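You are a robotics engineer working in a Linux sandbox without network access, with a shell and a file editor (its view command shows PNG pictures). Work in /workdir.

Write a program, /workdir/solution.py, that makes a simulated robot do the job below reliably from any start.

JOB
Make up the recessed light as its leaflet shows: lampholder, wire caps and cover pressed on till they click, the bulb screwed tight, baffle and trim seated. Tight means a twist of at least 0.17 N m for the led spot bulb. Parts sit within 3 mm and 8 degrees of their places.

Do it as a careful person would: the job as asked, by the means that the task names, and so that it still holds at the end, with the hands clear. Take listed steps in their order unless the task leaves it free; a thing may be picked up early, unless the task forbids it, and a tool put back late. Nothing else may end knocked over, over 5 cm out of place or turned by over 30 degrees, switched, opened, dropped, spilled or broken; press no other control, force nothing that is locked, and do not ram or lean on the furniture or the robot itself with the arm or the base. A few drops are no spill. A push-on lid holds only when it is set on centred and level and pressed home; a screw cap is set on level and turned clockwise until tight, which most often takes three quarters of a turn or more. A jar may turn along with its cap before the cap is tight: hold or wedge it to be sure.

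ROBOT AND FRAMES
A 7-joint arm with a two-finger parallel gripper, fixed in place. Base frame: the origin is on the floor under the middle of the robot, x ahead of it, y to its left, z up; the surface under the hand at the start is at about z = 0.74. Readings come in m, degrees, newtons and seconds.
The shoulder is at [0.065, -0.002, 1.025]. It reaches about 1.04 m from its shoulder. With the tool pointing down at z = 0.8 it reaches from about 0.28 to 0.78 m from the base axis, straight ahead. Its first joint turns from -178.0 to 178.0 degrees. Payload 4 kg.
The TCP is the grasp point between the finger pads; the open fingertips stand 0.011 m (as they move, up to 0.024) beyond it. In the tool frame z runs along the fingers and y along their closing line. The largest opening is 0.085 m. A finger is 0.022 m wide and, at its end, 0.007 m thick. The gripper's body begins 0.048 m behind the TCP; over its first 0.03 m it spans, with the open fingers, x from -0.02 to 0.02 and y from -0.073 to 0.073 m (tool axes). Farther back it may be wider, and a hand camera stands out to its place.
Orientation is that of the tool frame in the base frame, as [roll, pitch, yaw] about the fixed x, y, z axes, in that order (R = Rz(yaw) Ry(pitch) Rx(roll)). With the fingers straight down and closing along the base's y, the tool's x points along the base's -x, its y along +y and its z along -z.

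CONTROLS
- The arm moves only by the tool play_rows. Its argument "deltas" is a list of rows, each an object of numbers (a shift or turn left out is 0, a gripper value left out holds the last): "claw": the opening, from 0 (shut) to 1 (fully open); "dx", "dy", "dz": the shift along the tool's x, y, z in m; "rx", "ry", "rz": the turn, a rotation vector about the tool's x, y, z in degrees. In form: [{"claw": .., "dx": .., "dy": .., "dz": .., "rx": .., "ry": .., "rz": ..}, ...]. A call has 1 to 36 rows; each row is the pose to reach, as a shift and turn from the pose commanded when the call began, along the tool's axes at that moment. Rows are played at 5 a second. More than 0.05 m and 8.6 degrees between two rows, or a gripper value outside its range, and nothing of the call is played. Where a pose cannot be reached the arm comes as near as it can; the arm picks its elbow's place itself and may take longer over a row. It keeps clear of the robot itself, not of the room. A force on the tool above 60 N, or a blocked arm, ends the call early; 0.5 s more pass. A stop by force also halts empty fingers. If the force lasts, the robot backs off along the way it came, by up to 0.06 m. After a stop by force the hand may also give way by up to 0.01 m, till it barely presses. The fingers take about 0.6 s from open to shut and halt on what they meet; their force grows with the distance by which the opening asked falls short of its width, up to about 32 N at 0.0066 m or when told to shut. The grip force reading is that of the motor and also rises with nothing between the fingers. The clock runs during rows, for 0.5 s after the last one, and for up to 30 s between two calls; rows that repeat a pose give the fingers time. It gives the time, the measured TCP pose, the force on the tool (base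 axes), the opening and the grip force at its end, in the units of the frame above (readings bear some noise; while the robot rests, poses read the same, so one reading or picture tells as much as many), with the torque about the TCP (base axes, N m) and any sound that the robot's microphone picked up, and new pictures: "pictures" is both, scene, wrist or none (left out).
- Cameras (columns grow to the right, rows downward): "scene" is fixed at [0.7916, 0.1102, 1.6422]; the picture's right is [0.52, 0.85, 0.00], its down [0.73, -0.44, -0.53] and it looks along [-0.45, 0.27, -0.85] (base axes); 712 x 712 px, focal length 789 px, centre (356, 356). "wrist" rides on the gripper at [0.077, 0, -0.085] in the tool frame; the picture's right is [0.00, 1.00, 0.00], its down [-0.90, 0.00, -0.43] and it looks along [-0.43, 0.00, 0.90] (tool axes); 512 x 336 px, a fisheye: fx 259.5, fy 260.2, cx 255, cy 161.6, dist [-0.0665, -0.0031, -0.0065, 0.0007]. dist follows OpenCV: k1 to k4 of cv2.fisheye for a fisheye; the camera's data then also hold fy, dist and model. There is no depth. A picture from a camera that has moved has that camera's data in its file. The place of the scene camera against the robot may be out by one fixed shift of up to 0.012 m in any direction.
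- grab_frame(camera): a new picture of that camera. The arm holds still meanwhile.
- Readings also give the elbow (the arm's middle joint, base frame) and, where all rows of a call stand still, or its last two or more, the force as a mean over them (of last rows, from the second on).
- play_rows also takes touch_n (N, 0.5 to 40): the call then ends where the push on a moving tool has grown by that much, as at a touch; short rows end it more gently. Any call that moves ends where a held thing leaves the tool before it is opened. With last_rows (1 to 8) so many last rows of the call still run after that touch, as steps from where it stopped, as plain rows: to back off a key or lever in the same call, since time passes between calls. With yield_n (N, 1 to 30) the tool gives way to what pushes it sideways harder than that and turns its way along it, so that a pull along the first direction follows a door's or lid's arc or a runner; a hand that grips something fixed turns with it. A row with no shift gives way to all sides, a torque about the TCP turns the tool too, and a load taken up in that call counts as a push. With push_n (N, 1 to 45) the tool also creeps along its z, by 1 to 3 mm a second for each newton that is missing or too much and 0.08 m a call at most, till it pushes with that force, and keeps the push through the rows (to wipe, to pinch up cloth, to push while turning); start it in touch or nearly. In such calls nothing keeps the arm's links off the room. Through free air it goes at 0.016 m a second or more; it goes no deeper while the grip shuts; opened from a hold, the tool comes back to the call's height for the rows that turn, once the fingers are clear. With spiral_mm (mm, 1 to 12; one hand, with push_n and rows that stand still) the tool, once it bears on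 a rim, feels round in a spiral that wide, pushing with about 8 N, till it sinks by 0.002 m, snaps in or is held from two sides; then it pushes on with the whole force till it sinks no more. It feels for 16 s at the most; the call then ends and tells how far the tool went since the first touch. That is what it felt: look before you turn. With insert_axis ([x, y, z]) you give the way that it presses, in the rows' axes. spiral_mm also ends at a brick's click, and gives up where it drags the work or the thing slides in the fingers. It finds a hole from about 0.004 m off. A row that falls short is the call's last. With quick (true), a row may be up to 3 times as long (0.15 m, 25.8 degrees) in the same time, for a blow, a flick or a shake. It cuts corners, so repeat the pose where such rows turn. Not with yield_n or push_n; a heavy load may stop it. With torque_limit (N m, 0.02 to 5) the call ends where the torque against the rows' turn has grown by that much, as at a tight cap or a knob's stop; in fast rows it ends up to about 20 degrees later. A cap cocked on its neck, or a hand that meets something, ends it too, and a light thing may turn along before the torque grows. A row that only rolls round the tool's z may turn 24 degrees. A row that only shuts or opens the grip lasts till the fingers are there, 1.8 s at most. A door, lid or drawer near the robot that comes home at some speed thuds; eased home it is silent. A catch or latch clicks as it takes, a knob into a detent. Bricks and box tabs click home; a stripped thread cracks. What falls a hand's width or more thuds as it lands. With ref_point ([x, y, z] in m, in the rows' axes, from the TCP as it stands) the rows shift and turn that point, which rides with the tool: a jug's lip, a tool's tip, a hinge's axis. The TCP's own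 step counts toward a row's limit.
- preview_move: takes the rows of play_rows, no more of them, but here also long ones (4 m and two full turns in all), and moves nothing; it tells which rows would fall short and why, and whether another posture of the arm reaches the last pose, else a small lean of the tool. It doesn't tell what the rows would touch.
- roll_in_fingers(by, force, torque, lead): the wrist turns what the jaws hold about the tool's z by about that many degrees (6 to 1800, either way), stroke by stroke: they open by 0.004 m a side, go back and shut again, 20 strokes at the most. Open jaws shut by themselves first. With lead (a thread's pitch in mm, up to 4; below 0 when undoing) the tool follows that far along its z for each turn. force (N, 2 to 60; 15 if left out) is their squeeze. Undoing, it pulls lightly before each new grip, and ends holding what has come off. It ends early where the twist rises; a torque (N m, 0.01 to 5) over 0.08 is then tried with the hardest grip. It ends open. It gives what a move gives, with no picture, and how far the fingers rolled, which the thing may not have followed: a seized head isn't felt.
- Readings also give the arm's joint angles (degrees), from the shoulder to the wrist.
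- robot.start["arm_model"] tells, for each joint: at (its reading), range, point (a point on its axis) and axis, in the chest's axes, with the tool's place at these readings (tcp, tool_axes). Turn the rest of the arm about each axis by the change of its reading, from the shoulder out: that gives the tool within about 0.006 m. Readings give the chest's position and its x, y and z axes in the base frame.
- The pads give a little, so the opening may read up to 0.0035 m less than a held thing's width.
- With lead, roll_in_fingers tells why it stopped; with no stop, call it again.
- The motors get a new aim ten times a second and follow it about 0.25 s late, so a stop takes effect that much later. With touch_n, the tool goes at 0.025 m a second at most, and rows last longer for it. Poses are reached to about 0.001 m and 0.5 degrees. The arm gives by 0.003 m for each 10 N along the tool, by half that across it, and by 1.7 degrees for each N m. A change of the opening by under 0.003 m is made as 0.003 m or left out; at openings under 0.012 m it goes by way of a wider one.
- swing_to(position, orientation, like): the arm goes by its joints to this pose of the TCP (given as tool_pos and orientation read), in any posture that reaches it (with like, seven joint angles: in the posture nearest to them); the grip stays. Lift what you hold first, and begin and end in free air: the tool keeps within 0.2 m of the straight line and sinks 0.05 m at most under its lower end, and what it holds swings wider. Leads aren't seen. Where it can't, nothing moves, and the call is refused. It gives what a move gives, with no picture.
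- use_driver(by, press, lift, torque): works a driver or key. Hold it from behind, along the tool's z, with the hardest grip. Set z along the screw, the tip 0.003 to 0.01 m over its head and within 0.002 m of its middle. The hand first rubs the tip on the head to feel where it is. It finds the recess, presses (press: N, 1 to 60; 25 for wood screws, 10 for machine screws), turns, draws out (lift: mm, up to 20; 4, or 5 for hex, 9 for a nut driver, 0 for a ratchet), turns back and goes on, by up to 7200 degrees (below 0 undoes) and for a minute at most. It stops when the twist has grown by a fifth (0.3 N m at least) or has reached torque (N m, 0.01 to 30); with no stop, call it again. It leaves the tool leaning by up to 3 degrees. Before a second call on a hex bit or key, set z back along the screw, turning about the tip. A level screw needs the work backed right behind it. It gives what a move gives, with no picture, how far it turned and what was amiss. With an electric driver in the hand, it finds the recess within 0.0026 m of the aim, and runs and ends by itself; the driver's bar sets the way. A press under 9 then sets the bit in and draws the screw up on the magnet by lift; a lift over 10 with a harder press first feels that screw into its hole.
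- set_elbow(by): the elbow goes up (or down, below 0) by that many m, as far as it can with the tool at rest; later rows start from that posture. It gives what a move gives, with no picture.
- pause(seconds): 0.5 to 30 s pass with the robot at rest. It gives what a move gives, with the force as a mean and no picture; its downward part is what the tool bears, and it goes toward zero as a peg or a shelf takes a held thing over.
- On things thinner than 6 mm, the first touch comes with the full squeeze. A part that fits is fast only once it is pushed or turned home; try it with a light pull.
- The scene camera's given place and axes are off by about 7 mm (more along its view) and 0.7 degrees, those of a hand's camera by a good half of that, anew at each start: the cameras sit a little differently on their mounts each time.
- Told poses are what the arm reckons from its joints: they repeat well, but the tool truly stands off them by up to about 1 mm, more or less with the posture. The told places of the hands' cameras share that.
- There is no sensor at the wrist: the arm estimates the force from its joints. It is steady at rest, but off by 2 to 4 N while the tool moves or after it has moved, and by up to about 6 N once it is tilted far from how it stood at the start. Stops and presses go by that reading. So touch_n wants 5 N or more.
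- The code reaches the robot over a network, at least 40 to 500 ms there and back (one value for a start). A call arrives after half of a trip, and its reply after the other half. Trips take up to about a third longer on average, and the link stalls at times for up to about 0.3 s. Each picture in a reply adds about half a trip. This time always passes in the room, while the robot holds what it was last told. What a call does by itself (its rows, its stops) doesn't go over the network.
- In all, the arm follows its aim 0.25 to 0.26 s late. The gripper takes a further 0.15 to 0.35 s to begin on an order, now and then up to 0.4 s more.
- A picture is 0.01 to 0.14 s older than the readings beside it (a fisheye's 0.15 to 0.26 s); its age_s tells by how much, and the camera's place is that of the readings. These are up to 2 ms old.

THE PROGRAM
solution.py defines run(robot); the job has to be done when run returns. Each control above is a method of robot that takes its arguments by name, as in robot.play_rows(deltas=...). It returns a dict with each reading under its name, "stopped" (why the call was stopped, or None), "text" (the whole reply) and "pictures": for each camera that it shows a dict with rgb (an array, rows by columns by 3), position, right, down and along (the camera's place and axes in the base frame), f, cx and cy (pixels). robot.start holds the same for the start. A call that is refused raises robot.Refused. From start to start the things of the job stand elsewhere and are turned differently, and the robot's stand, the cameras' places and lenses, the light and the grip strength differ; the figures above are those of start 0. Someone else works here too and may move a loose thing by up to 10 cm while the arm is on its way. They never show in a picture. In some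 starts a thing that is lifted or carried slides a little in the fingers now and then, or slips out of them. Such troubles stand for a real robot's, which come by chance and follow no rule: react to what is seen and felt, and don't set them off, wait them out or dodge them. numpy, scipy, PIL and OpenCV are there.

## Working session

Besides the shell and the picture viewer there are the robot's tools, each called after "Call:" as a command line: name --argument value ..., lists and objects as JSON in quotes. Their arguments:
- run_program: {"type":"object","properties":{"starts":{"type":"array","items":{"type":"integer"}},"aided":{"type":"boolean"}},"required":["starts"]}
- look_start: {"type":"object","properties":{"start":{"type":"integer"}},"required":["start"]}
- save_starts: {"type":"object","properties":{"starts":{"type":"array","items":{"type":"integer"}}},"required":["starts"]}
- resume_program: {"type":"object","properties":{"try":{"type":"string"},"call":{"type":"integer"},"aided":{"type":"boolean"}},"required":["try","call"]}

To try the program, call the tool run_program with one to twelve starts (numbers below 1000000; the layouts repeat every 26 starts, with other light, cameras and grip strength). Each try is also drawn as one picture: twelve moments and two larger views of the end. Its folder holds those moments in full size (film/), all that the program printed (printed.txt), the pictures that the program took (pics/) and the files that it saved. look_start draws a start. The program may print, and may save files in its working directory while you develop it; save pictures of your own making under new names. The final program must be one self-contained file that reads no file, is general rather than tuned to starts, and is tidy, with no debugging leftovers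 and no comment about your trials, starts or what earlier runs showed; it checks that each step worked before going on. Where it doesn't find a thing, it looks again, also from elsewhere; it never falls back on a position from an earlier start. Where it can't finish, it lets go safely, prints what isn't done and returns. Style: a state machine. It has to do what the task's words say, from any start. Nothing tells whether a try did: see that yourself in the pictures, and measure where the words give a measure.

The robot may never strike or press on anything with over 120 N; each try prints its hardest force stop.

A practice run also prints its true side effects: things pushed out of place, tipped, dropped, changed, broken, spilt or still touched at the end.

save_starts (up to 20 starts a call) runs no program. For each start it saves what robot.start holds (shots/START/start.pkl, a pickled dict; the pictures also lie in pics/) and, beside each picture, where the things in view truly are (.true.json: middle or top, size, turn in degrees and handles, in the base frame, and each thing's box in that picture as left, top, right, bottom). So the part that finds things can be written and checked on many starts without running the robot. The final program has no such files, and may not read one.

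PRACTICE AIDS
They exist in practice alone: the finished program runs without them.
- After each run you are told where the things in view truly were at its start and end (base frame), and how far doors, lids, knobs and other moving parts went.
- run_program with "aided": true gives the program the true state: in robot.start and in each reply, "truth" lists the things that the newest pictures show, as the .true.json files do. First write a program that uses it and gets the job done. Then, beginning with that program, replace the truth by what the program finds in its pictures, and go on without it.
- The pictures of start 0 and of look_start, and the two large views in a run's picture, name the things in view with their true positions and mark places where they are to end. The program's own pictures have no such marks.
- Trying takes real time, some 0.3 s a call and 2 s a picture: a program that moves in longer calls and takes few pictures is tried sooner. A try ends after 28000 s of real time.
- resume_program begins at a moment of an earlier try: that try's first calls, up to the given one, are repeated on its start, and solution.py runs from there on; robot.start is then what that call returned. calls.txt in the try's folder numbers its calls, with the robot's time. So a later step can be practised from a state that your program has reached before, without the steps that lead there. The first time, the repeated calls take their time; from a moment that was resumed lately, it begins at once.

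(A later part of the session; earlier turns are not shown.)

```bash
cd /workdir; cat dev/p2b_find.py
```

```text
# ---------------------------------------------------------------- finding things in one picture

class Plan:
    """A picture redrawn as seen from straight above, true to scale at one height over a floor."""

    STEP = 0.002

    def __init__(self, view, height, floor=TABLE):
        eye, z = view.eye.p, floor + height
        half = np.clip(1.1 * (eye[2] - z), 0.1, 0.42)
        span = np.arange(-half, half, self.STEP)
        x, y = np.meshgrid(eye[0] + span, eye[1] + span)
        self.view, self.floor, self.points = view, floor, np.stack([x, y, 0 * x + z], axis=-1)
        self.pixels = view.project(self.points)
        coarse = view.shows(self.points[::3, ::3]).astype(np.uint8)
        self.seen = cv2.resize(coarse, x.shape, interpolation=cv2.INTER_NEAREST) > 0

    def channel(self, name):
        return self.view.sample(name, self.pixels)

    def offsets(self, radius):
        span = np.arange(-int(radius / self.STEP) - 2, int(radius / self.STEP) + 3) * self.STEP
        return np.meshgrid(span, span)

    def mean(self, image, inner, outer):
        """The mean of an image over a ring round each point."""
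        r = np.hypot(*self.offsets(outer))
        ring = (r >= inner) & (r <= outer)
        return cv2.filter2D((image * self.seen).astype(np.float32), -1, ring / ring.sum())

    def round_edge(self, name, radius, inside):
        """The share of a circle round each point that is an edge, with the channel higher or lower inside."""
        image = cv2.GaussianBlur(np.log(self.channel(name) + 0.1), (0, 0), 0.8)
        gy, gx = np.gradient(image)
        weight = self.seen / (np.hypot(gx, gy) + 0.02)
        dx, dy = self.offsets(radius)
        r = np.maximum(np.hypot(dx, dy), 1e-6)
        ring = np.exp(-0.5 * ((r - radius) / self.STEP) ** 2)
        ring *= -inside / ring.sum() / r
        return sum(cv2.filter2D((g * weight).astype(np.float32), -1, ring * d) for g, d in ((gx, dx), (gy, dy)))

    def peaks(self, score, least, count, apart=0.02):
        score, found = np.where(self.seen, score, 0), []
        while len(found) < count and score.max() > least:
            point = self.points.reshape(-1, 3)[np.argmax(score)]
            found.append(at_height(point, self.floor))
            score[np.linalg.norm(self.points - point, axis=-1) < apart] = 0
        return found


def best_fit(shape, guesses, views, quick=(6,), keep=3, **options):
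    """The best of several guesses: each is tried quickly, the best few fully."""
    if len(guesses) > keep:
        tried = [fit(shape, guess, views, **{**options, "reaches": quick}) for guess in guesses]
        guesses = [f.pose for f in sorted(tried, key=lambda f: -f.quality)[:keep]]
    return max((fit(shape, guess, views, **options) for guess in guesses), key=lambda f: f.quality)


def resting(shape, spot, R):
    """A part in an attitude, with its middle over a spot and its lowest point at the spot's height."""
    pose = Pose(spot - R @ shape.middle, R)
    return pose.shifted(UP * (spot[2] - pose(shape.hull)[:, 2].min()))


def lying(shape, spot, yaw, rise=0.0):
    """A part on its side at a spot, its top end toward yaw and raised by `rise` degrees."""
    return resting(shape, spot, turn(UP * yaw) @ turn([0, 90 - rise, 0]))


def reversed_ends(shape, pose):
    return pose.turned(turn(pose.R[:, 1] * 180), pose(shape.middle))


def median_of(view, channel, points):
    seen = view.shows(points, 0.0)
    return float(np.median(view.read(channel, points)[seen])) if seen.any() else np.nan


def find_housing(view):
    plan = Plan(view, CAN_TOP)
    dark = plan.channel("red") < 0.62
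    score = plan.round_edge("light", CAN_BORE, -1) * plan.mean(dark, 0, 0.055) * plan.mean(dark, 0, 0.02)
    fits = []
    for centre in plan.peaks(score, 0.15, 2):
        guesses = [level(centre, yaw) for yaw in range(0, 360, 4)]
        box = rectangle(0.8 * BOX_HX, 0.9 * BOX_HY, BOX_TOP, BOX_AT)
        box = np.vstack([box, (box + box.mean(0)) / 2])
        light = [view.read("red", g(box)).mean() + 1 - view.shows(g(box)).mean() for g in guesses]
        fits.append(best_fit(HOUSING, [guesses[k] for k in np.argsort(light)[:8]], [view]))
    return fits


def find_stand(view, floor):
    plan = Plan(view, STAND.height, floor)
    score = plan.round_edge("red", 0.0138, -1) * plan.mean(plan.channel("yellow") > 0.06, 0.016, 0.027)
    fits = [best_fit(STAND, [level(p, yaw) for yaw in range(0, 90, 15)], [view]) for p in plan.peaks(score, 0.25, 2)]
    return [f for f in fits if median_of(view, "red", f.pose(circle(0.008, STAND.height))) < 0.65]


def find_trim(view, floor):
    plan = Plan(view, TRIM.height, floor)
    score = plan.round_edge("blue", 0.075, 1) + plan.round_edge("blue", 0.0525, -1)
    fits = [fit(TRIM, level(p), [view]) for p in plan.peaks(score, 0.5, 2)]
    return [f for f in fits if median_of(view, "blue", f.pose(circle(0.064, TRIM.height))) > 1.05]


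def find_baffle(view, floor):
    plan = Plan(view, 0.015, floor)
    light = plan.channel("red")
    score = plan.mean(light < 0.4, 0.04, 0.062) * plan.mean(light > 0.45, 0, 0.022)
    return [fit(BAFFLE, level(p), [view], reaches=(12, 6, 3, 2)) for p in plan.peaks(score, 0.4, 1)]


def white_blobs(view, floor, inner, outer):
    plan = Plan(view, outer / 1.5, floor)
    white = (plan.channel("blue") > 1.12) & (plan.channel("warm") < -0.15)
    return plan.peaks(plan.mean(white, 0, inner) - plan.mean(white, outer, outer + 0.012), 0.35, 3, 0.035)


def find_holder(view, floor):
    plan = Plan(view, HOLDER.height, floor)
    score = plan.round_edge("blue", 0.019, 1) + plan.round_edge("blue", 0.0134, -1)
    fits = [fit(HOLDER, level(p), [view]) for p in plan.peaks(score, 0.5, 3)]
    fits = [f for f in fits if median_of(view, "blue", f.pose(circle(0.0165, HOLDER.height))) > 1.05]
    if not any(f.quality > 0.85 for f in fits):
        for p in white_blobs(view, floor, 0.015, 0.029):
            guesses = [lying(HOLDER, p, yaw) for yaw in range(0, 360, 30)] + [reversed_ends(HOLDER, level(p))]
            fits.append(best_fit(HOLDER, guesses, [view]))
    return fits


def find_bulb(view, floor):
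    fits = []
    for p in white_blobs(view, floor, 0.02, 0.036):
        guesses = [lying(BULB, p - 0.008 * heading(yaw), yaw, BULB_RISE) for yaw in range(0, 360, 20)]
        fits.append(best_fit(BULB, guesses + [reversed_ends(BULB, level(p))], [view], reaches=(10, 6, 3, 2)))
    return fits


def orangeness(view, middle, radius=0.003, share=50):
    """How deep an orange a circle round a place shows, in all but `share` percent of it at the most."""
    points = middle + circle(radius, 0)
    return np.percentile(view.read("orange", points) / (view.read("red", points) + 0.01), share)


def cap_coloured(view, pose):
    """Whether a place is deep orange and most of what lies round it is not."""
    middle = pose(CAP.middle)
    return orangeness(view, middle) > 0.44 and orangeness(view, middle, 0.019, 62) < 0.25


def find_caps(view, floor):
    plan = Plan(view, 0.008, floor)
    red = plan.channel("red")
    orange = (plan.channel("orange") > 0.4 * red) & (plan.channel("yellow") < 0.48 * red) & (red > 0.4)
    score = plan.mean(orange, 0, 0.007) - 2 * plan.mean(orange, 0.017, 0.026)
    fits = [best_fit(CAP, [lying(CAP, p, yaw) for yaw in (0, 45, 90, 135)] + [level(p)], [view], reaches=(4, 2, 2))
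            for p in plan.peaks(score, 0.4, 6, 0.014)]
    return [f for f in fits if cap_coloured(view, f.pose)]


def cap_sense(view, pose):
    """Above 0 where the picture shows the cap's closed end at the pose's top, below 0 where at its bottom.

    A dark groove runs round the cap nearer its closed end, and the open end has a dark hole."""
    eye = pose.inverse()(view.eye.p) - CAP.middle
    end_on, sense = unit(eye)[2], 0.0
    if abs(end_on) < 0.8:
        along = np.arange(0.002, 0.0171, 0.00025)
        side = 0.007 * heading(bearing(eye) + np.linspace(-50, 50, 30))
        light = view.read("red", pose(side[:, None] + along[:, None] * UP)).mean(0)
        dip = (np.roll(light, 8) + np.roll(light, -8)) / 2 / light - 1
        sense += dip[np.abs(along - 0.0125) < 0.0011].max() - dip[np.abs(along - 0.0065) < 0.0011].max()
    if abs(end_on) > 0.5:
        face = np.vstack([circle(r, CAP.height * (end_on > 0), 16) for r in (0.001, 0.002, 0.003, 0.004)])
        light = view.read("red", pose(face))
        spot = 1 - np.percentile(light, 5) / np.percentile(light, 80)
        sense -= np.sign(end_on) * np.clip(spot - 0.17, -0.08, 0.15)
    return sense


def holder_sense(view, pose):
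    """Above 0 where the picture shows the lampholder's bore at the pose's top, below 0 where at its bottom."""
    end_on = unit(pose.inverse()(view.eye.p) - HOLDER.middle)[2]
    if abs(end_on) < 0.5:
        return 0.0
    inner, rim = (np.median(view.read("blue", pose(circle(r, HOLDER.height * (end_on > 0))))) for r in (0.0105, 0.016))
    return np.sign(end_on) * np.clip(0.85 - inner / rim, -0.1, 0.3)


def cover_sense(view, pose):
    """Above 0 where the picture shows the cover's yellow label at the pose's top, below 0 where at its bottom."""
    end_on = unit(pose.inverse()(view.eye.p) - COVER.middle)[2]
    label = pose(np.mgrid[-0.008:0.008:5j, -0.018:0.018:9j, 0:1].reshape(3, -1).T + UP * COVER.height * (end_on > 0))
    return np.sign(end_on) * (np.mean(view.read("yellow", label) > 0.3) - 0.2) * view.shows(label).mean()


SENSES = {CAP: cap_sense, HOLDER: holder_sense, COVER: cover_sense}


def find_cover(view, floor):
    plan = Plan(view, COVER.height, floor)
    score = plan.mean(plan.channel("yellow") > 0.4, 0, 0.016) * plan.mean(plan.channel("warm") < -0.03, 0.021, 0.029)
    fits = [best_fit(COVER, [level(p, yaw) for yaw in range(0, 180, 12)], [view]) for p in plan.peaks(score, 0.12, 2)]
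    if not any(f.quality > 0.7 for f in fits):
        dark = plan.channel("red") < 0.75
        for p in plan.peaks(plan.mean(dark, 0, 0.05) - 1.5 * plan.mean(dark, 0.068, 0.08), 0.3, 2, 0.05):
            found = best_fit(COVER, [reversed_ends(COVER, level(p, yaw)) for yaw in range(0, 180, 15)], [view], (10, 6))
            if found.quality > 0.8 and view.read("red", found.pose(0.8 * COVER.hull)).max() < 0.8:
                fits.append(found)
    return fits


FINDERS = {STAND: find_stand, HOLDER: find_holder, BULB: find_bulb, CAP: find_caps,
           COVER: find_cover, BAFFLE: find_baffle, TRIM: find_trim}


def tinted(shape, view, points):
    """Which points show the colour of a white, black or orange part."""
    if shape is BAFFLE:
        return view.read("red", points) < 0.28
    if shape is CAP:
        return view.read("orange", points) > 0.4 * view.read("red", points)
    face = (view.read("yellow", points) > 0.2) & (view.read("light", points) > 1.05) & (shape is BULB)
    return face | ((view.read("blue", points) > 0.95) & (view.read("warm", points) < -0.12))


def blob_guesses(shape, views, spot):
    """A small part, turned every way, at the places round a spot where several views show its colour."""
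    step = shape.radius / 4
    span, heights = np.arange(-0.14, 0.14, step), np.arange(TABLE, TABLE + 0.13, step)
    cells = np.stack(np.meshgrid(spot[0] + span, spot[1] + span, heights), axis=-1)
    votes = np.mean([tinted(shape, view, cells.reshape(-1, len(heights), 3)) for view in views], axis=0)
    score, core = gaussian_filter((votes ** 3).reshape(cells.shape[:3]), 2.0, mode="constant"), shape.edges[0].points.mean(0)
    turns = [turn(heading(side) * tilt) for tilt in range(30, 180, 30) for side in range(0, 360, 30)]
    for _ in range(shape.count + 1):
        centre = cells.reshape(-1, 3)[np.argmax(score)]
        yield from (Pose(centre - R @ core, R) for R in turns if score.max() > 0.3)
        score[np.linalg.norm(cells - centre, axis=-1) < 2.2 * shape.radius] = 0


def leaning_guesses(shape, housing, home):
    """A ring that lies askew in the can's mouth, or stands on its edge and leans on the can."""
    for side, tilt in product(range(0, 360, 30), (10, 20, 30, 42)):
        yield home.turned(turn(heading(side) * tilt), home(shape.middle) + UP * 0.055).shifted(UP * 0.0002 * tilt)
    for out, height, tilt in ((0.083, 0.067, 64), (0.092, 0.065, 60), (0.073, 0.08, 56)):
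        for side, twist in product(range(0, 360, 10), (-14, 0, 14)):
            R = turn(heading(side + twist + 90) * tilt)
            yield Pose(housing.p + out * heading(side) + height * UP - R @ shape.middle, R)


def find_anywhere(shape, views, spot, home, housing, taken):
    """A part that may lean or lie on top of other things, from several views; it is at none of the `taken` places."""
    guesses = [home, home.shifted(UP * 0.01)] + [found.pose for height in np.arange(0, 0.11, 0.02)
                                                 for found in FINDERS[shape](views[0], TABLE + height)]
    guesses += [pose.turned(turn(heading(side) * 22), pose(shape.middle)) for pose in guesses for side in range(0, 360, 60)]
    if shape is not COVER:
        guesses += leaning_guesses(shape, housing, home) if shape in (BAFFLE, TRIM) else blob_guesses(shape, views, spot)
    outer = shape.edges[0].points
    inner = 0.85 * outer + 0.15 * outer.mean(0)

    def rated(guess, reaches):
        pose, quality = fit(shape, guess, views, LEANING, reaches=reaches)
        if shape is not COVER:
            quality *= min(1.0, 1.5 * np.mean([tinted(shape, view, pose(inner)) for view in views]))
        middle = pose(shape.middle)
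        rays = [unit(view.eye.p - middle) for view in views if view.shows(middle[None])[0]]
        if len(rays) < 2 or pose(shape.hull)[:, 2].min() < TABLE - 0.006:
            return Fit(pose, 0.0)
        return Fit(pose, quality * all(np.linalg.norm(np.cross(p - middle, rays), axis=1).max() > 0.012 for p in taken))

    tried = sorted((rated(guess, (20, 12, 6)) for guess in guesses), key=lambda found: -found.quality)
    return max((rated(found.pose, (8, 5, 3, 2)) for found in tried[:12]), key=lambda found: found.quality)


def find_leaflet(views, housing):
    """The leaflet's pose: where its lower part is grey paper and the strip round it is wood."""
    xs, zs = np.linspace(-0.195, 0.195, 9), (0.012, 0.03, 0.06)
    paper = np.array([[x, 0.008 * LEAFLET_SLOPE, 0.008] for x in xs]
                     + [[x, z * LEAFLET_SLOPE, z] for x in (-0.2, 0.2) for z in zs])
    wood = np.array([[x, -0.008, 0] for x in xs] + [[x, z * LEAFLET_SLOPE, z] for x in (-0.225, 0.225) for z in zs])
    x, y = np.meshgrid(np.arange(-0.3, 0.35, 0.01), np.arange(0.12, 0.4, 0.007))
    shifts = np.stack([x, y, 0 * x], axis=-1).reshape(-1, 1, 3)
    best = (-np.inf, None)
    for yaw in range(-21, 22, 3):
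        score = 0
        for points, sign in ((paper, -1), (wood, 1)):
            world = housing(shifts + level([0, 0, 0], yaw)(points))
            for view in views:
                pixels = view.project(world)
                warmth = view.sample("warm", pixels) / (view.sample("light", pixels) + 0.1)
                inside = (pixels[..., 1] > 0) & (pixels[..., 1] < view.centre[1] + 30)
                score = score + sign * (np.clip(warmth + 0.16, -0.1, 0.1) * inside).sum(1)
        if score.max() > best[0]:
            best = (score.max(), housing @ level(shifts[np.argmax(score), 0], yaw))
    return best[1]
```

```bash
cd /workdir; cat dev/p3_arm.py dev/dbg.py
```

```text
# ---------------------------------------------------------------- room to move

class Solid(namedtuple("Solid", "pose hx hy radius top wall", defaults=(0.0,))):
    """An upright prism with a rounded rectangle for its plan; with `wall`, only its wall of that thickness."""

    def side(self, points):
        """How far points lie beside it, seen from above."""
        q = np.abs((points - self.pose.p) @ self.pose.R[:, :2]) - (self.hx, self.hy)
        side = np.linalg.norm(np.maximum(q, 0), axis=-1) + np.minimum(q.max(-1), 0) - self.radius
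        return np.abs(side + self.wall / 2) - self.wall / 2 if self.wall else side

    def gap(self, points):
        side, above = self.side(points), points[..., 2] - self.top
        return np.hypot(np.maximum(side, 0), np.maximum(above, 0)) + np.minimum(np.maximum(side, above), 0)

    def near(self, points, margin):
        """A quick first test of which points may be within a margin of it."""
        span = np.hypot(self.hx, self.hy) + self.radius + margin
        return ((points[..., 2] < self.top + margin) & (np.abs(points[..., 0] - self.pose.p[0]) < span)
                & (np.abs(points[..., 1] - self.pose.p[1]) < span))


def solids_of(shape, pose):
    """What a thing puts in the hand's way."""
    if shape is HOUSING:
        box = pose @ level([BOX_AT, 0, 0])
        return [Solid(pose @ level([0.035, 0, 0]), 0.125, 0.079, 0, TABLE + PLATE_TOP),
                Solid(pose, 0, 0, CAN_BORE + 0.003, TABLE + CAN_TOP, 0.003),
                Solid(pose, 0, 0, 0.0236, TABLE + SEAT_TOP, 0.004),
                Solid(box, BOX_HX + 0.002, BOX_HY + 0.002, 0, TABLE + BOX_TOP, 0.002)] + [
                Solid(box @ level([0, k * WIRE_PITCH, 0]), 0, 0, 0.003, TABLE + WIRE_TIP) for k in (-1, 0, 1)]
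    if shape is LEAFLET:
        return [Solid(pose @ level([0, 0.1 + 0.5 * rise * LEAFLET_SLOPE, 0]), 0.22, 0.11 - 0.5 * rise * LEAFLET_SLOPE,
                      0, TABLE + rise + 0.045) for rise in np.arange(0, LEAFLET.height, 0.045)]
    if shape.rings and pose.axis[2] > 0.99:
        return [Solid(level(pose(shape.middle)), 0, 0, radius, pose.p[2] + top, wall) for radius, top, wall in shape.rings]
    pieces = [pose(points) for points in ((BULB_BASE, BULB_BODY) if shape is BULB else (shape.hull,))]
    boxes = [cv2.minAreaRect(points[:, :2].astype(np.float32) * 1000) for points in pieces]
    return [Solid(level(at_height(centre, 0) / 1000, yaw), size[0] / 2000, size[1] / 2000, 0, points[:, 2].max())
            for points, (centre, size, yaw) in zip(pieces, boxes)]


@lru_cache(maxsize=64)
def hand_points(millimetres):
    """Points all over the gripper's surface, closest together on the fingers."""
    points = []
    for low, high in hand_boxes(millimetres / 1000):
        spacing = 0.004 if high[2] > 0 else 0.009 if high[2] > -0.08 else 0.02
        lines = [np.linspace(a, b, int(np.ceil((b - a) / spacing)) + 1) for a, b in zip(low, high)]
        grid = np.stack(np.meshgrid(*lines), axis=-1).reshape(-1, 3)
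        points.append(grid[(np.isclose(grid, low) | np.isclose(grid, high)).any(1)])
    return np.vstack(points)


def hand(width):
    return hand_points(int(round(width * 1000)))


def ride(points, poses):
    return points @ np.array([pose.R.T for pose in poses]) + np.array([pose.p for pose in poses])[:, None]


def clearance(points, poses, solids, ample=0.03):
    """For each pose, the least gap between the points that ride on it and the solids."""
    least = np.full(len(poses), ample)
    world = ride(points, poses) if len(poses) else None
    for solid in solids if len(poses) else ():
        near = solid.near(world, ample)
        np.minimum.at(least, np.nonzero(near)[0], solid.gap(world[near]))
    return least


def headroom(points, poses, solids, margin):
    """For each pose, how far it has to be raised for the points that ride on it to pass over the solids."""
    world, rise = ride(points, poses), np.zeros(len(poses))
    for solid in solids:
        near = solid.near(world, margin)
        needed = (solid.top + margin - world[near][:, 2]) * (solid.side(world[near]) < margin)
        np.maximum.at(rise, np.nonzero(near)[0], needed)
    return rise


def between(a, b, count):
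    """Poses on the straight way from a to b, both included."""
    twist = Rotation.from_matrix(b.R @ a.R.T).as_rotvec(degrees=True)
    return [Pose(a.p + k * (b.p - a.p), turn(k * twist) @ a.R) for k in np.linspace(0, 1, count)]


# ---------------------------------------------------------------- the arm

class Fault(Exception):
    """A step did not work out; the job goes on from a fresh look."""


CRUISE = TABLE + 0.135
NOTHING = np.zeros((0, 3))
TABLE_TOP = Solid(level([0, 0, 0]), 2.0, 2.0, 0, TABLE)
# The robot's own mast, and the space that the camera head on it may take up.
MAST_AT, MAST_RADIUS, HEAD_RADIUS, HEAD_BOTTOM = (-0.044, 0.17), 0.025, 0.1, 1.47
CLEAR_OF_MAST = 50


class Arm:
    """Moves the tool, keeping the hand, the arm and what it holds clear of the known solids."""

    def __init__(self, robot):
        self.robot = robot
        self.kin = Kinematics(robot.start)
        self.mount = np.zeros(6)
        self.solids = []
        self.load = NOTHING
        self.clicks = 0
        self.failed = []
        self.note(robot.start)

    def note(self, reply):
        LOG(reply)  # DBG
        self.reply = reply
        self.clicks += "snap" in reply["text"]
        self.pose = Pose(np.array(reply["tool_pos"]),
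                         Rotation.from_euler("xyz", reply["orientation"], degrees=True).as_matrix())
        self.joints = np.array(reply["joint angles"])
        self.width = reply["grip_width"]
        self.force = np.array(reply["force"])
        return reply

    def look(self):
        reply = self.robot.grab_frame(camera="wrist")
        SAVE(reply, self)  # DBG
        return View(reply["pictures"]["wrist"], self.pose, self.width, self.mount)

    def set_opening(self, width):
        return self.note(self.robot.play_rows(deltas=[{"claw": float(np.clip(width / FULL_OPEN, 0, 1))}]))

    def follow(self, way, step=0.025, **options):
        """Goes through the poses in turn, `step` m a row at the most, unless something stops it."""
        stations = []
        for a, b in zip([self.pose] + way, way):
            distance, angle = a.apart(b)
            stations += between(a, b, 2 + int(max(distance / step, angle / 7.5) * 0.999))[1:]
        for first in range(0, len(stations), 35):
            relative = [self.pose.inverse() @ pose for pose in stations[first:first + 35]]
            changes = [np.r_[pose.p, Rotation.from_matrix(pose.R).as_rotvec(degrees=True)] for pose in relative]
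            rows = [dict(zip(("dx", "dy", "dz", "rx", "ry", "rz"), change.tolist())) for change in changes]
            if self.note(self.robot.play_rows(deltas=rows + rows[-1:], **options))["stopped"]:
                break
        return self.reply["stopped"]

    def line(self, goal, step=0.025, **options):
        """Goes straight to the goal; gives what stopped it. A part that was let go of is no reason to stop."""
        stopped = self.follow([goal], step, **options)
        if stopped and "left the tool" in stopped and not len(self.load):
            return self.follow([goal], step, **options)
        return stopped

    def go(self, goal, step=0.025):
        """A straight move through free air, which has to arrive."""
        for _ in range(3):
            if self.line(goal, step):
                raise Fault("a move was stopped: " + self.reply["stopped"])
            distance, angle = self.pose.apart(goal)
            if distance < 0.004 and angle < 2:
                return
        raise Fault("a pose was out of reach")

    def lower(self, goal, step=0.002, touch=6.0):
        """Goes toward the goal until something is in the way; gives the distance that is left."""
        for _ in range(4):
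            before = self.pose.apart(goal)[0]
            stopped = self.line(goal, step, touch_n=touch)
            left = self.pose.apart(goal)[0]
            if stopped and "force" not in stopped:
                raise Fault("a move was stopped: " + stopped)
            if not stopped or before - left < 0.001 or left < 0.002:
                break
        return left

    def push(self, force, rows=6, **options):
        """Pushes straight down with a force."""
        return self.note(self.robot.play_rows(deltas=[{}] * rows, push_n=force,
                                              insert_axis=(-UP @ self.pose.R).tolist(), **options))

    def body(self):
        return np.vstack([hand(self.width), self.load])

    def link_room(self, postures):
        """For each posture, the room that the arm has to spare from the things on the bench and from its mast."""
        joints = self.kin.forward(postures)[2]
        points = np.concatenate([joints[:, 1:6] + k * (joints[:, 2:7] - joints[:, 1:6]) for k in (0.25, 0.5, 0.75, 1)], 1)
        side = np.linalg.norm(points[..., :2] - MAST_AT, axis=-1)
        head = np.hypot(np.maximum(side - HEAD_RADIUS, 0), np.maximum(HEAD_BOTTOM - points[..., 2], 0))
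        bench = np.min([solid.gap(points) for solid in self.solids + [TABLE_TOP]], axis=0)
        return bench.min(1) - 0.07, np.minimum(side - MAST_RADIUS, head).min(1) - 0.07

    def ease(self, poses):
        """For each pose, the margin in degrees with which the arm can hold it (below 0: it can't), and how."""
        postures, margin = self.kin.postures([pose.p for pose in poses], [pose.R for pose in poses])
        radius = np.array([np.hypot(*(pose.p - self.kin.foot)[:2]) for pose in poses])
        bench, mast = self.link_room(postures)
        return np.where((bench > 0) & (radius > 0.18), np.minimum(margin, 8 + 600 * mast), -99.0), postures

    def setbacks(self, tool):
        """How often something has gone wrong at about this pose."""
        return sum(distance < 0.03 and angle < 25 for distance, angle in map(tool.apart, self.failed))

    def can_follow(self, way):
        """Whether the joints can follow a way from where they are, off their limits and without a jump."""
        margin, postures = self.ease([self.pose] + way)
        same_wrist = abs(postures[0, 6] - self.joints[6]) < 90 and postures[0, 5] * self.joints[5] > 0
        return same_wrist and margin[2:].min() > 5 and np.abs(np.diff(postures, axis=0)).max() < 40

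    def way_is_clear(self, way, body):
        """Whether the way keeps 2 cm off everything, or at least comes no nearer than its ends."""
        gaps = clearance(body, way, self.solids + [TABLE_TOP])
        return gaps.min() >= min(0.02, gaps[0], gaps[-1]) - 0.0005

    def aloft(self, pose, body, extra=0.0):
        """A pose of the same attitude over everything on the table, drawn in if the reach asks for it."""
        rise = max(0.0, CRUISE + extra - pose(body)[:, 2].min())
        inward = unit(at_height(self.kin.foot - pose.p, 0))
        options = [pose.shifted(UP * rise + inward * k) for k in (0, 0.02, -0.03, 0.04, -0.06, 0.07, 0.1, 0.15, 0.2)]
        margin = self.ease(options)[0]
        good = [clear and m for clear, m in zip(clearance(body, options, self.solids) >= 0.02, np.clip(margin, -1, 10))]
        return options[int(np.argmax(good))]

    def swing_is_clear(self, start, goal, body):
        """Whether the joints can go straight from one posture to another, with the hand kept high."""
        postures = start + np.linspace(0, 1, 25)[:, None] * (goal - start)
        way = [Pose(p, R) for p, R in zip(*self.kin.forward(postures)[:2])]
        lowest, room = ride(body, way)[..., 2].min(1), np.minimum(*self.link_room(postures))
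        return (lowest.min() > min(CRUISE - 0.015, lowest[0] - 0.002) and room.min() > min(0, room[0]) - 0.002
                and self.way_is_clear(way, body))

    def swing_joints(self, posture, halvings=2):
        """Goes to a posture by the joints, in halves where the whole swing is refused."""
        p, R = (a[0] for a in self.kin.forward(posture[None])[:2])
        try:
            self.note(self.robot.swing_to(position=p.tolist(), like=posture.tolist(),
                                          orientation=Rotation.from_matrix(R).as_euler("xyz", degrees=True).tolist()))
        except self.robot.Refused as why:
            NOTE("refused", posture, why)  # DBG
            return bool(halvings) and all(self.swing_joints(q, halvings - 1) for q in ((self.joints + posture) / 2, posture))
        if self.reply["stopped"]:
            raise Fault("a swing was stopped: " + self.reply["stopped"])
        return True

    def swing(self, goal):
        """Goes to a pose by the joints: directly, or by way of one or two postures that hold the hand high."""
        start, end, body = self.joints, self.ease([goal])[1][0], self.body()
        stops = [start, end, np.r_[min(start[0], CLEAR_OF_MAST), start[1:]]]
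        stops += [posture - (0, back, 0, 0, 0, 0, 0) for back in (15, 35) for posture in (start, end)]
        stops += [np.array([min(posture[0], CLEAR_OF_MAST), 20, 0, 75, 0, 85, posture[6]]) for posture in (start, end)]
        is_clear = lru_cache(lambda a, b: self.swing_is_clear(stops[a], stops[b], body))
        for route in ([0, *vias, 1] for count in range(3) for vias in permutations(range(2, len(stops)), count)):
            if all(map(is_clear, route, route[1:])):
                if len(route) > 2: NOTE("route", route)  # DBG
                if all(self.swing_joints(stops[k]) for k in route[1:]):
                    return
                break
        raise Fault("the arm found no way to a pose")

    def leave_mast(self):
        """Takes the hand down and round to the right, if the forearm stands beside the mast."""
        excess, drop = self.joints[0] - CLEAR_OF_MAST, max(0.0, self.pose.p[2] - CRUISE - 0.11)
        if excess > 15:
            self.follow([self.pose.turned(turn(-UP * k * excess), self.kin.foot).shifted(-UP * min(1, 2 * k) * drop)
                         for k in np.linspace(0.1, 1, 10)])

    def rise(self, extra=0.0):
        goal = self.aloft(self.pose, self.body(), extra)
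        if self.pose.apart(goal)[0] > 0.003:
            self.go(goal)

    def travel(self, goal):
        """Takes the tool to the goal: straight if that is free, else over the top of everything."""
        body, straight = self.body(), between(self.pose, goal, 18)
        distance, angle = self.pose.apart(goal)
        self.failed.append(goal)
        if not (self.way_is_clear(straight, body) and ((distance < 0.06 and angle < 15) or self.can_follow(straight))):
            for extra in (0.0, 0.04, 0.08):
                start, end = self.aloft(self.pose, body, extra), self.aloft(goal, body, extra)
                if self.swing_is_clear(*self.ease([start, end])[1], body):
                    break
            self.rise(extra)
            self.swing(end)
        self.go(goal)
        self.failed.pop()

    def low_ways(self, track, goal, margin):
        """Ways to the goal that take the load along a track, with it and the hand a margin over what is under them.

        One turns the tool the shortest way round, the other as the joints would."""
        middle, (first, last) = self.load.mean(0), self.ease([self.pose, goal])[1]
        along = np.r_[0, np.cumsum(np.linalg.norm(np.diff(track[:, :2], axis=0), axis=1) + 1e-6)]
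        count = 2 + int(max(along[-1] / 0.018, np.abs(last - first).max() / 6.5))
        share = np.linspace(0, 1, count)
        places = np.column_stack([np.interp(share * along[-1], along, c) for c in track.T])
        for turns in ([pose.R for pose in between(self.pose, goal, count)],
                      self.kin.forward(first + share[:, None] * (last - first))[1]):
            way = [Pose(at_height(p - R @ middle, TABLE - 0.05), R) for p, R in zip(places, turns)]
            rise = headroom(self.body(), way, self.solids + [TABLE_TOP], margin)
            rise[[0, -1]] = np.maximum(rise[[0, -1]], np.array([self.pose.p[2], goal.p[2]]) - way[0].p[2])
            steps_apart = np.abs(np.arange(count) - np.arange(count)[:, None])
            rise = (rise - 0.03 * np.maximum(steps_apart - 1, 0)).max(1)
            yield [pose.shifted(UP * k) for pose, k in zip(way, rise)]

    def pick_viewpoint(self, target, distance, yaws=range(0, 360, 20), along=-UP, past=(), unlike=()):
        """A pose near the present posture that shows a target, about `along` a direction and `past` solids.

        It keeps the camera away from the places `unlike`."""
        poses = [viewpoint(target, distance, yaw, pitch, aim) for yaw in yaws
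                 for pitch, aim in ((0, 14), (12, 14), (25, 14), (25, 0), (40, 14), (55, 14), (-15, 14), (-30, 14))]
        eyes = np.array([pose(CAMERA_AT) for pose in poses])
        margin, postures = self.ease(poses)
        gaps = clearance(self.body(), poses, self.solids + [TABLE_TOP])
        cost = (np.array([angle_between(target - eye, along) for eye in eyes]) + 2 * np.maximum(20 - margin, 0)
                + 0.08 * np.abs(postures - self.joints).max(1) + 1000 * ((margin < 8) | (gaps < 0.02)))
        rays = target + np.linspace(0.1, 1, 40)[:, None, None] * (eyes - target)
        sight = np.min([solid.gap(rays).min(0) for solid in (*past, TABLE_TOP)], axis=0)
        cost += 8000 * np.maximum(0.008 - sight, 0) + 1000 * (sight < 0.004) + [60 * self.setbacks(pose) for pose in poses]
        cost += sum(700 * np.maximum(0.07 - np.linalg.norm(eyes - place, axis=1), 0) for place in unlike)
        return poses[np.argmin(cost)] if cost.min() < 1000 else None


import pickle as _pk
_n = [0]; _state = ["", ""]
def LOG(reply, tag=""):
    keep = [l for l in reply["text"].split("\n") if not l.startswith(("chest", "elbow", "joints allow", "mean force", "grip_force"))]
    open("log.txt", "a").write(tag + " | ".join(keep).replace("joint angles","q").replace("orientation","o").replace("tool_pos","p").replace("grip_","").replace("the force on the tool changed by as much as was asked","TOUCH").split("; the commanded")[0].replace(", "," ") + "\n")
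def _fmt(a):
    with np.printoptions(precision=4, suppress=True, linewidth=200):
        return " ".join(("%.4f" % x if isinstance(x, float) else str(x)) for x in a)
def NOTE(*a):
    open("log.txt", "a").write("## " + _fmt(a) + "\n")
def TELL(*a):
    NOTE("!!", *a)
    if not DROPS: print("%s/%s t%.0f:" % (_state[1], _state[0], _job[0].arm.reply["t"]), _fmt(a)[:150])
_job = [None]; _truth = [None]
def TRACE(state, job):
    _job[0] = job
    _state[:] = state, job.steps[0].shape.name.split()[-1] if job.steps else "end"
    open("log.txt", "a").write("==== %s %s\n" % (_state[1], state))
def SAVE(reply, arm):
    _n[0] += 1
    pic = list(reply["pictures"].values())[0]
    f = f"v{_n[0]:03d}_{_state[1]}_{_state[0]}.pkl"
    NOTE("pic", f); job = _job[0]; _truth[0] = reply.get("truth")
    tup = lambda P: None if P is None else (P.p, P.R)
    _pk.dump(dict(pic=pic, p=arm.pose.p, R=arm.pose.R, mount=arm.mount.copy(), width=arm.width, truth=reply.get("truth"), t=arm.reply["t"],
                  H=tup(job.bench.housing) if job.bench else None, grip=tup(job.grip), thing=tup(job.thing.pose) if job.thing else None,
                  things=[(x.shape.name, x.pose.p, x.pose.R, x.fixed) for x in job.bench.things] if job.bench else []), open(f, "wb"))
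_KEY = {'lampholder': 'lampholder', 'bulb': 'bulb', 'wire cap': 'cap', 'cover': 'cover', 'baffle': 'baffle', 'trim': 'ring'}
def TRUE(shape, pose):
    T = [t for t in _truth[0] or [] if _KEY[shape.name] in t["name"]]
    if not T: return "no truth"
    t = min(T, key=lambda t: np.linalg.norm(pose(shape.middle) - t["centre"]))
    return "true-est %s tilt %s/%.1f dyaw %.0f" % (((t["centre"] - pose(shape.middle)) * 1000).round(1), t["tilt"], angle_between(pose.axis, UP),
        wrap(t["yaw"] - bearing(pose.axis if abs(pose.axis[2]) < 0.9 else pose.R[:, 0])))

DROPS = ""
_rng = [None]; _dropped = set()
def DROP(job, way):
    key = (len(job.steps),)
    if not way or not job.move.final or key in _dropped or job.shape.name.split()[-1] not in DROPS: return
    _rng[0] = _rng[0] or np.random.default_rng(int(abs(job.robot.start["pictures"]["scene"]["position"][0]) * 1e6) + len(DROPS))
    _dropped.add(key)
    k = max(1, int(len(way) * _rng[0].uniform(0.55, 0.95)))
    job.arm.follow(way[:k])
    job.arm.set_opening(job.arm.width + (0.012 if job.shape.radius < 0.07 and job.shape is not BAFFLE else 0.02)); job.arm.width = 0.0
    raise Fault("test drop at %s" % job.bench.housing.inverse()((job.arm.pose @ job.grip)(job.shape.middle)).round(3))
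```

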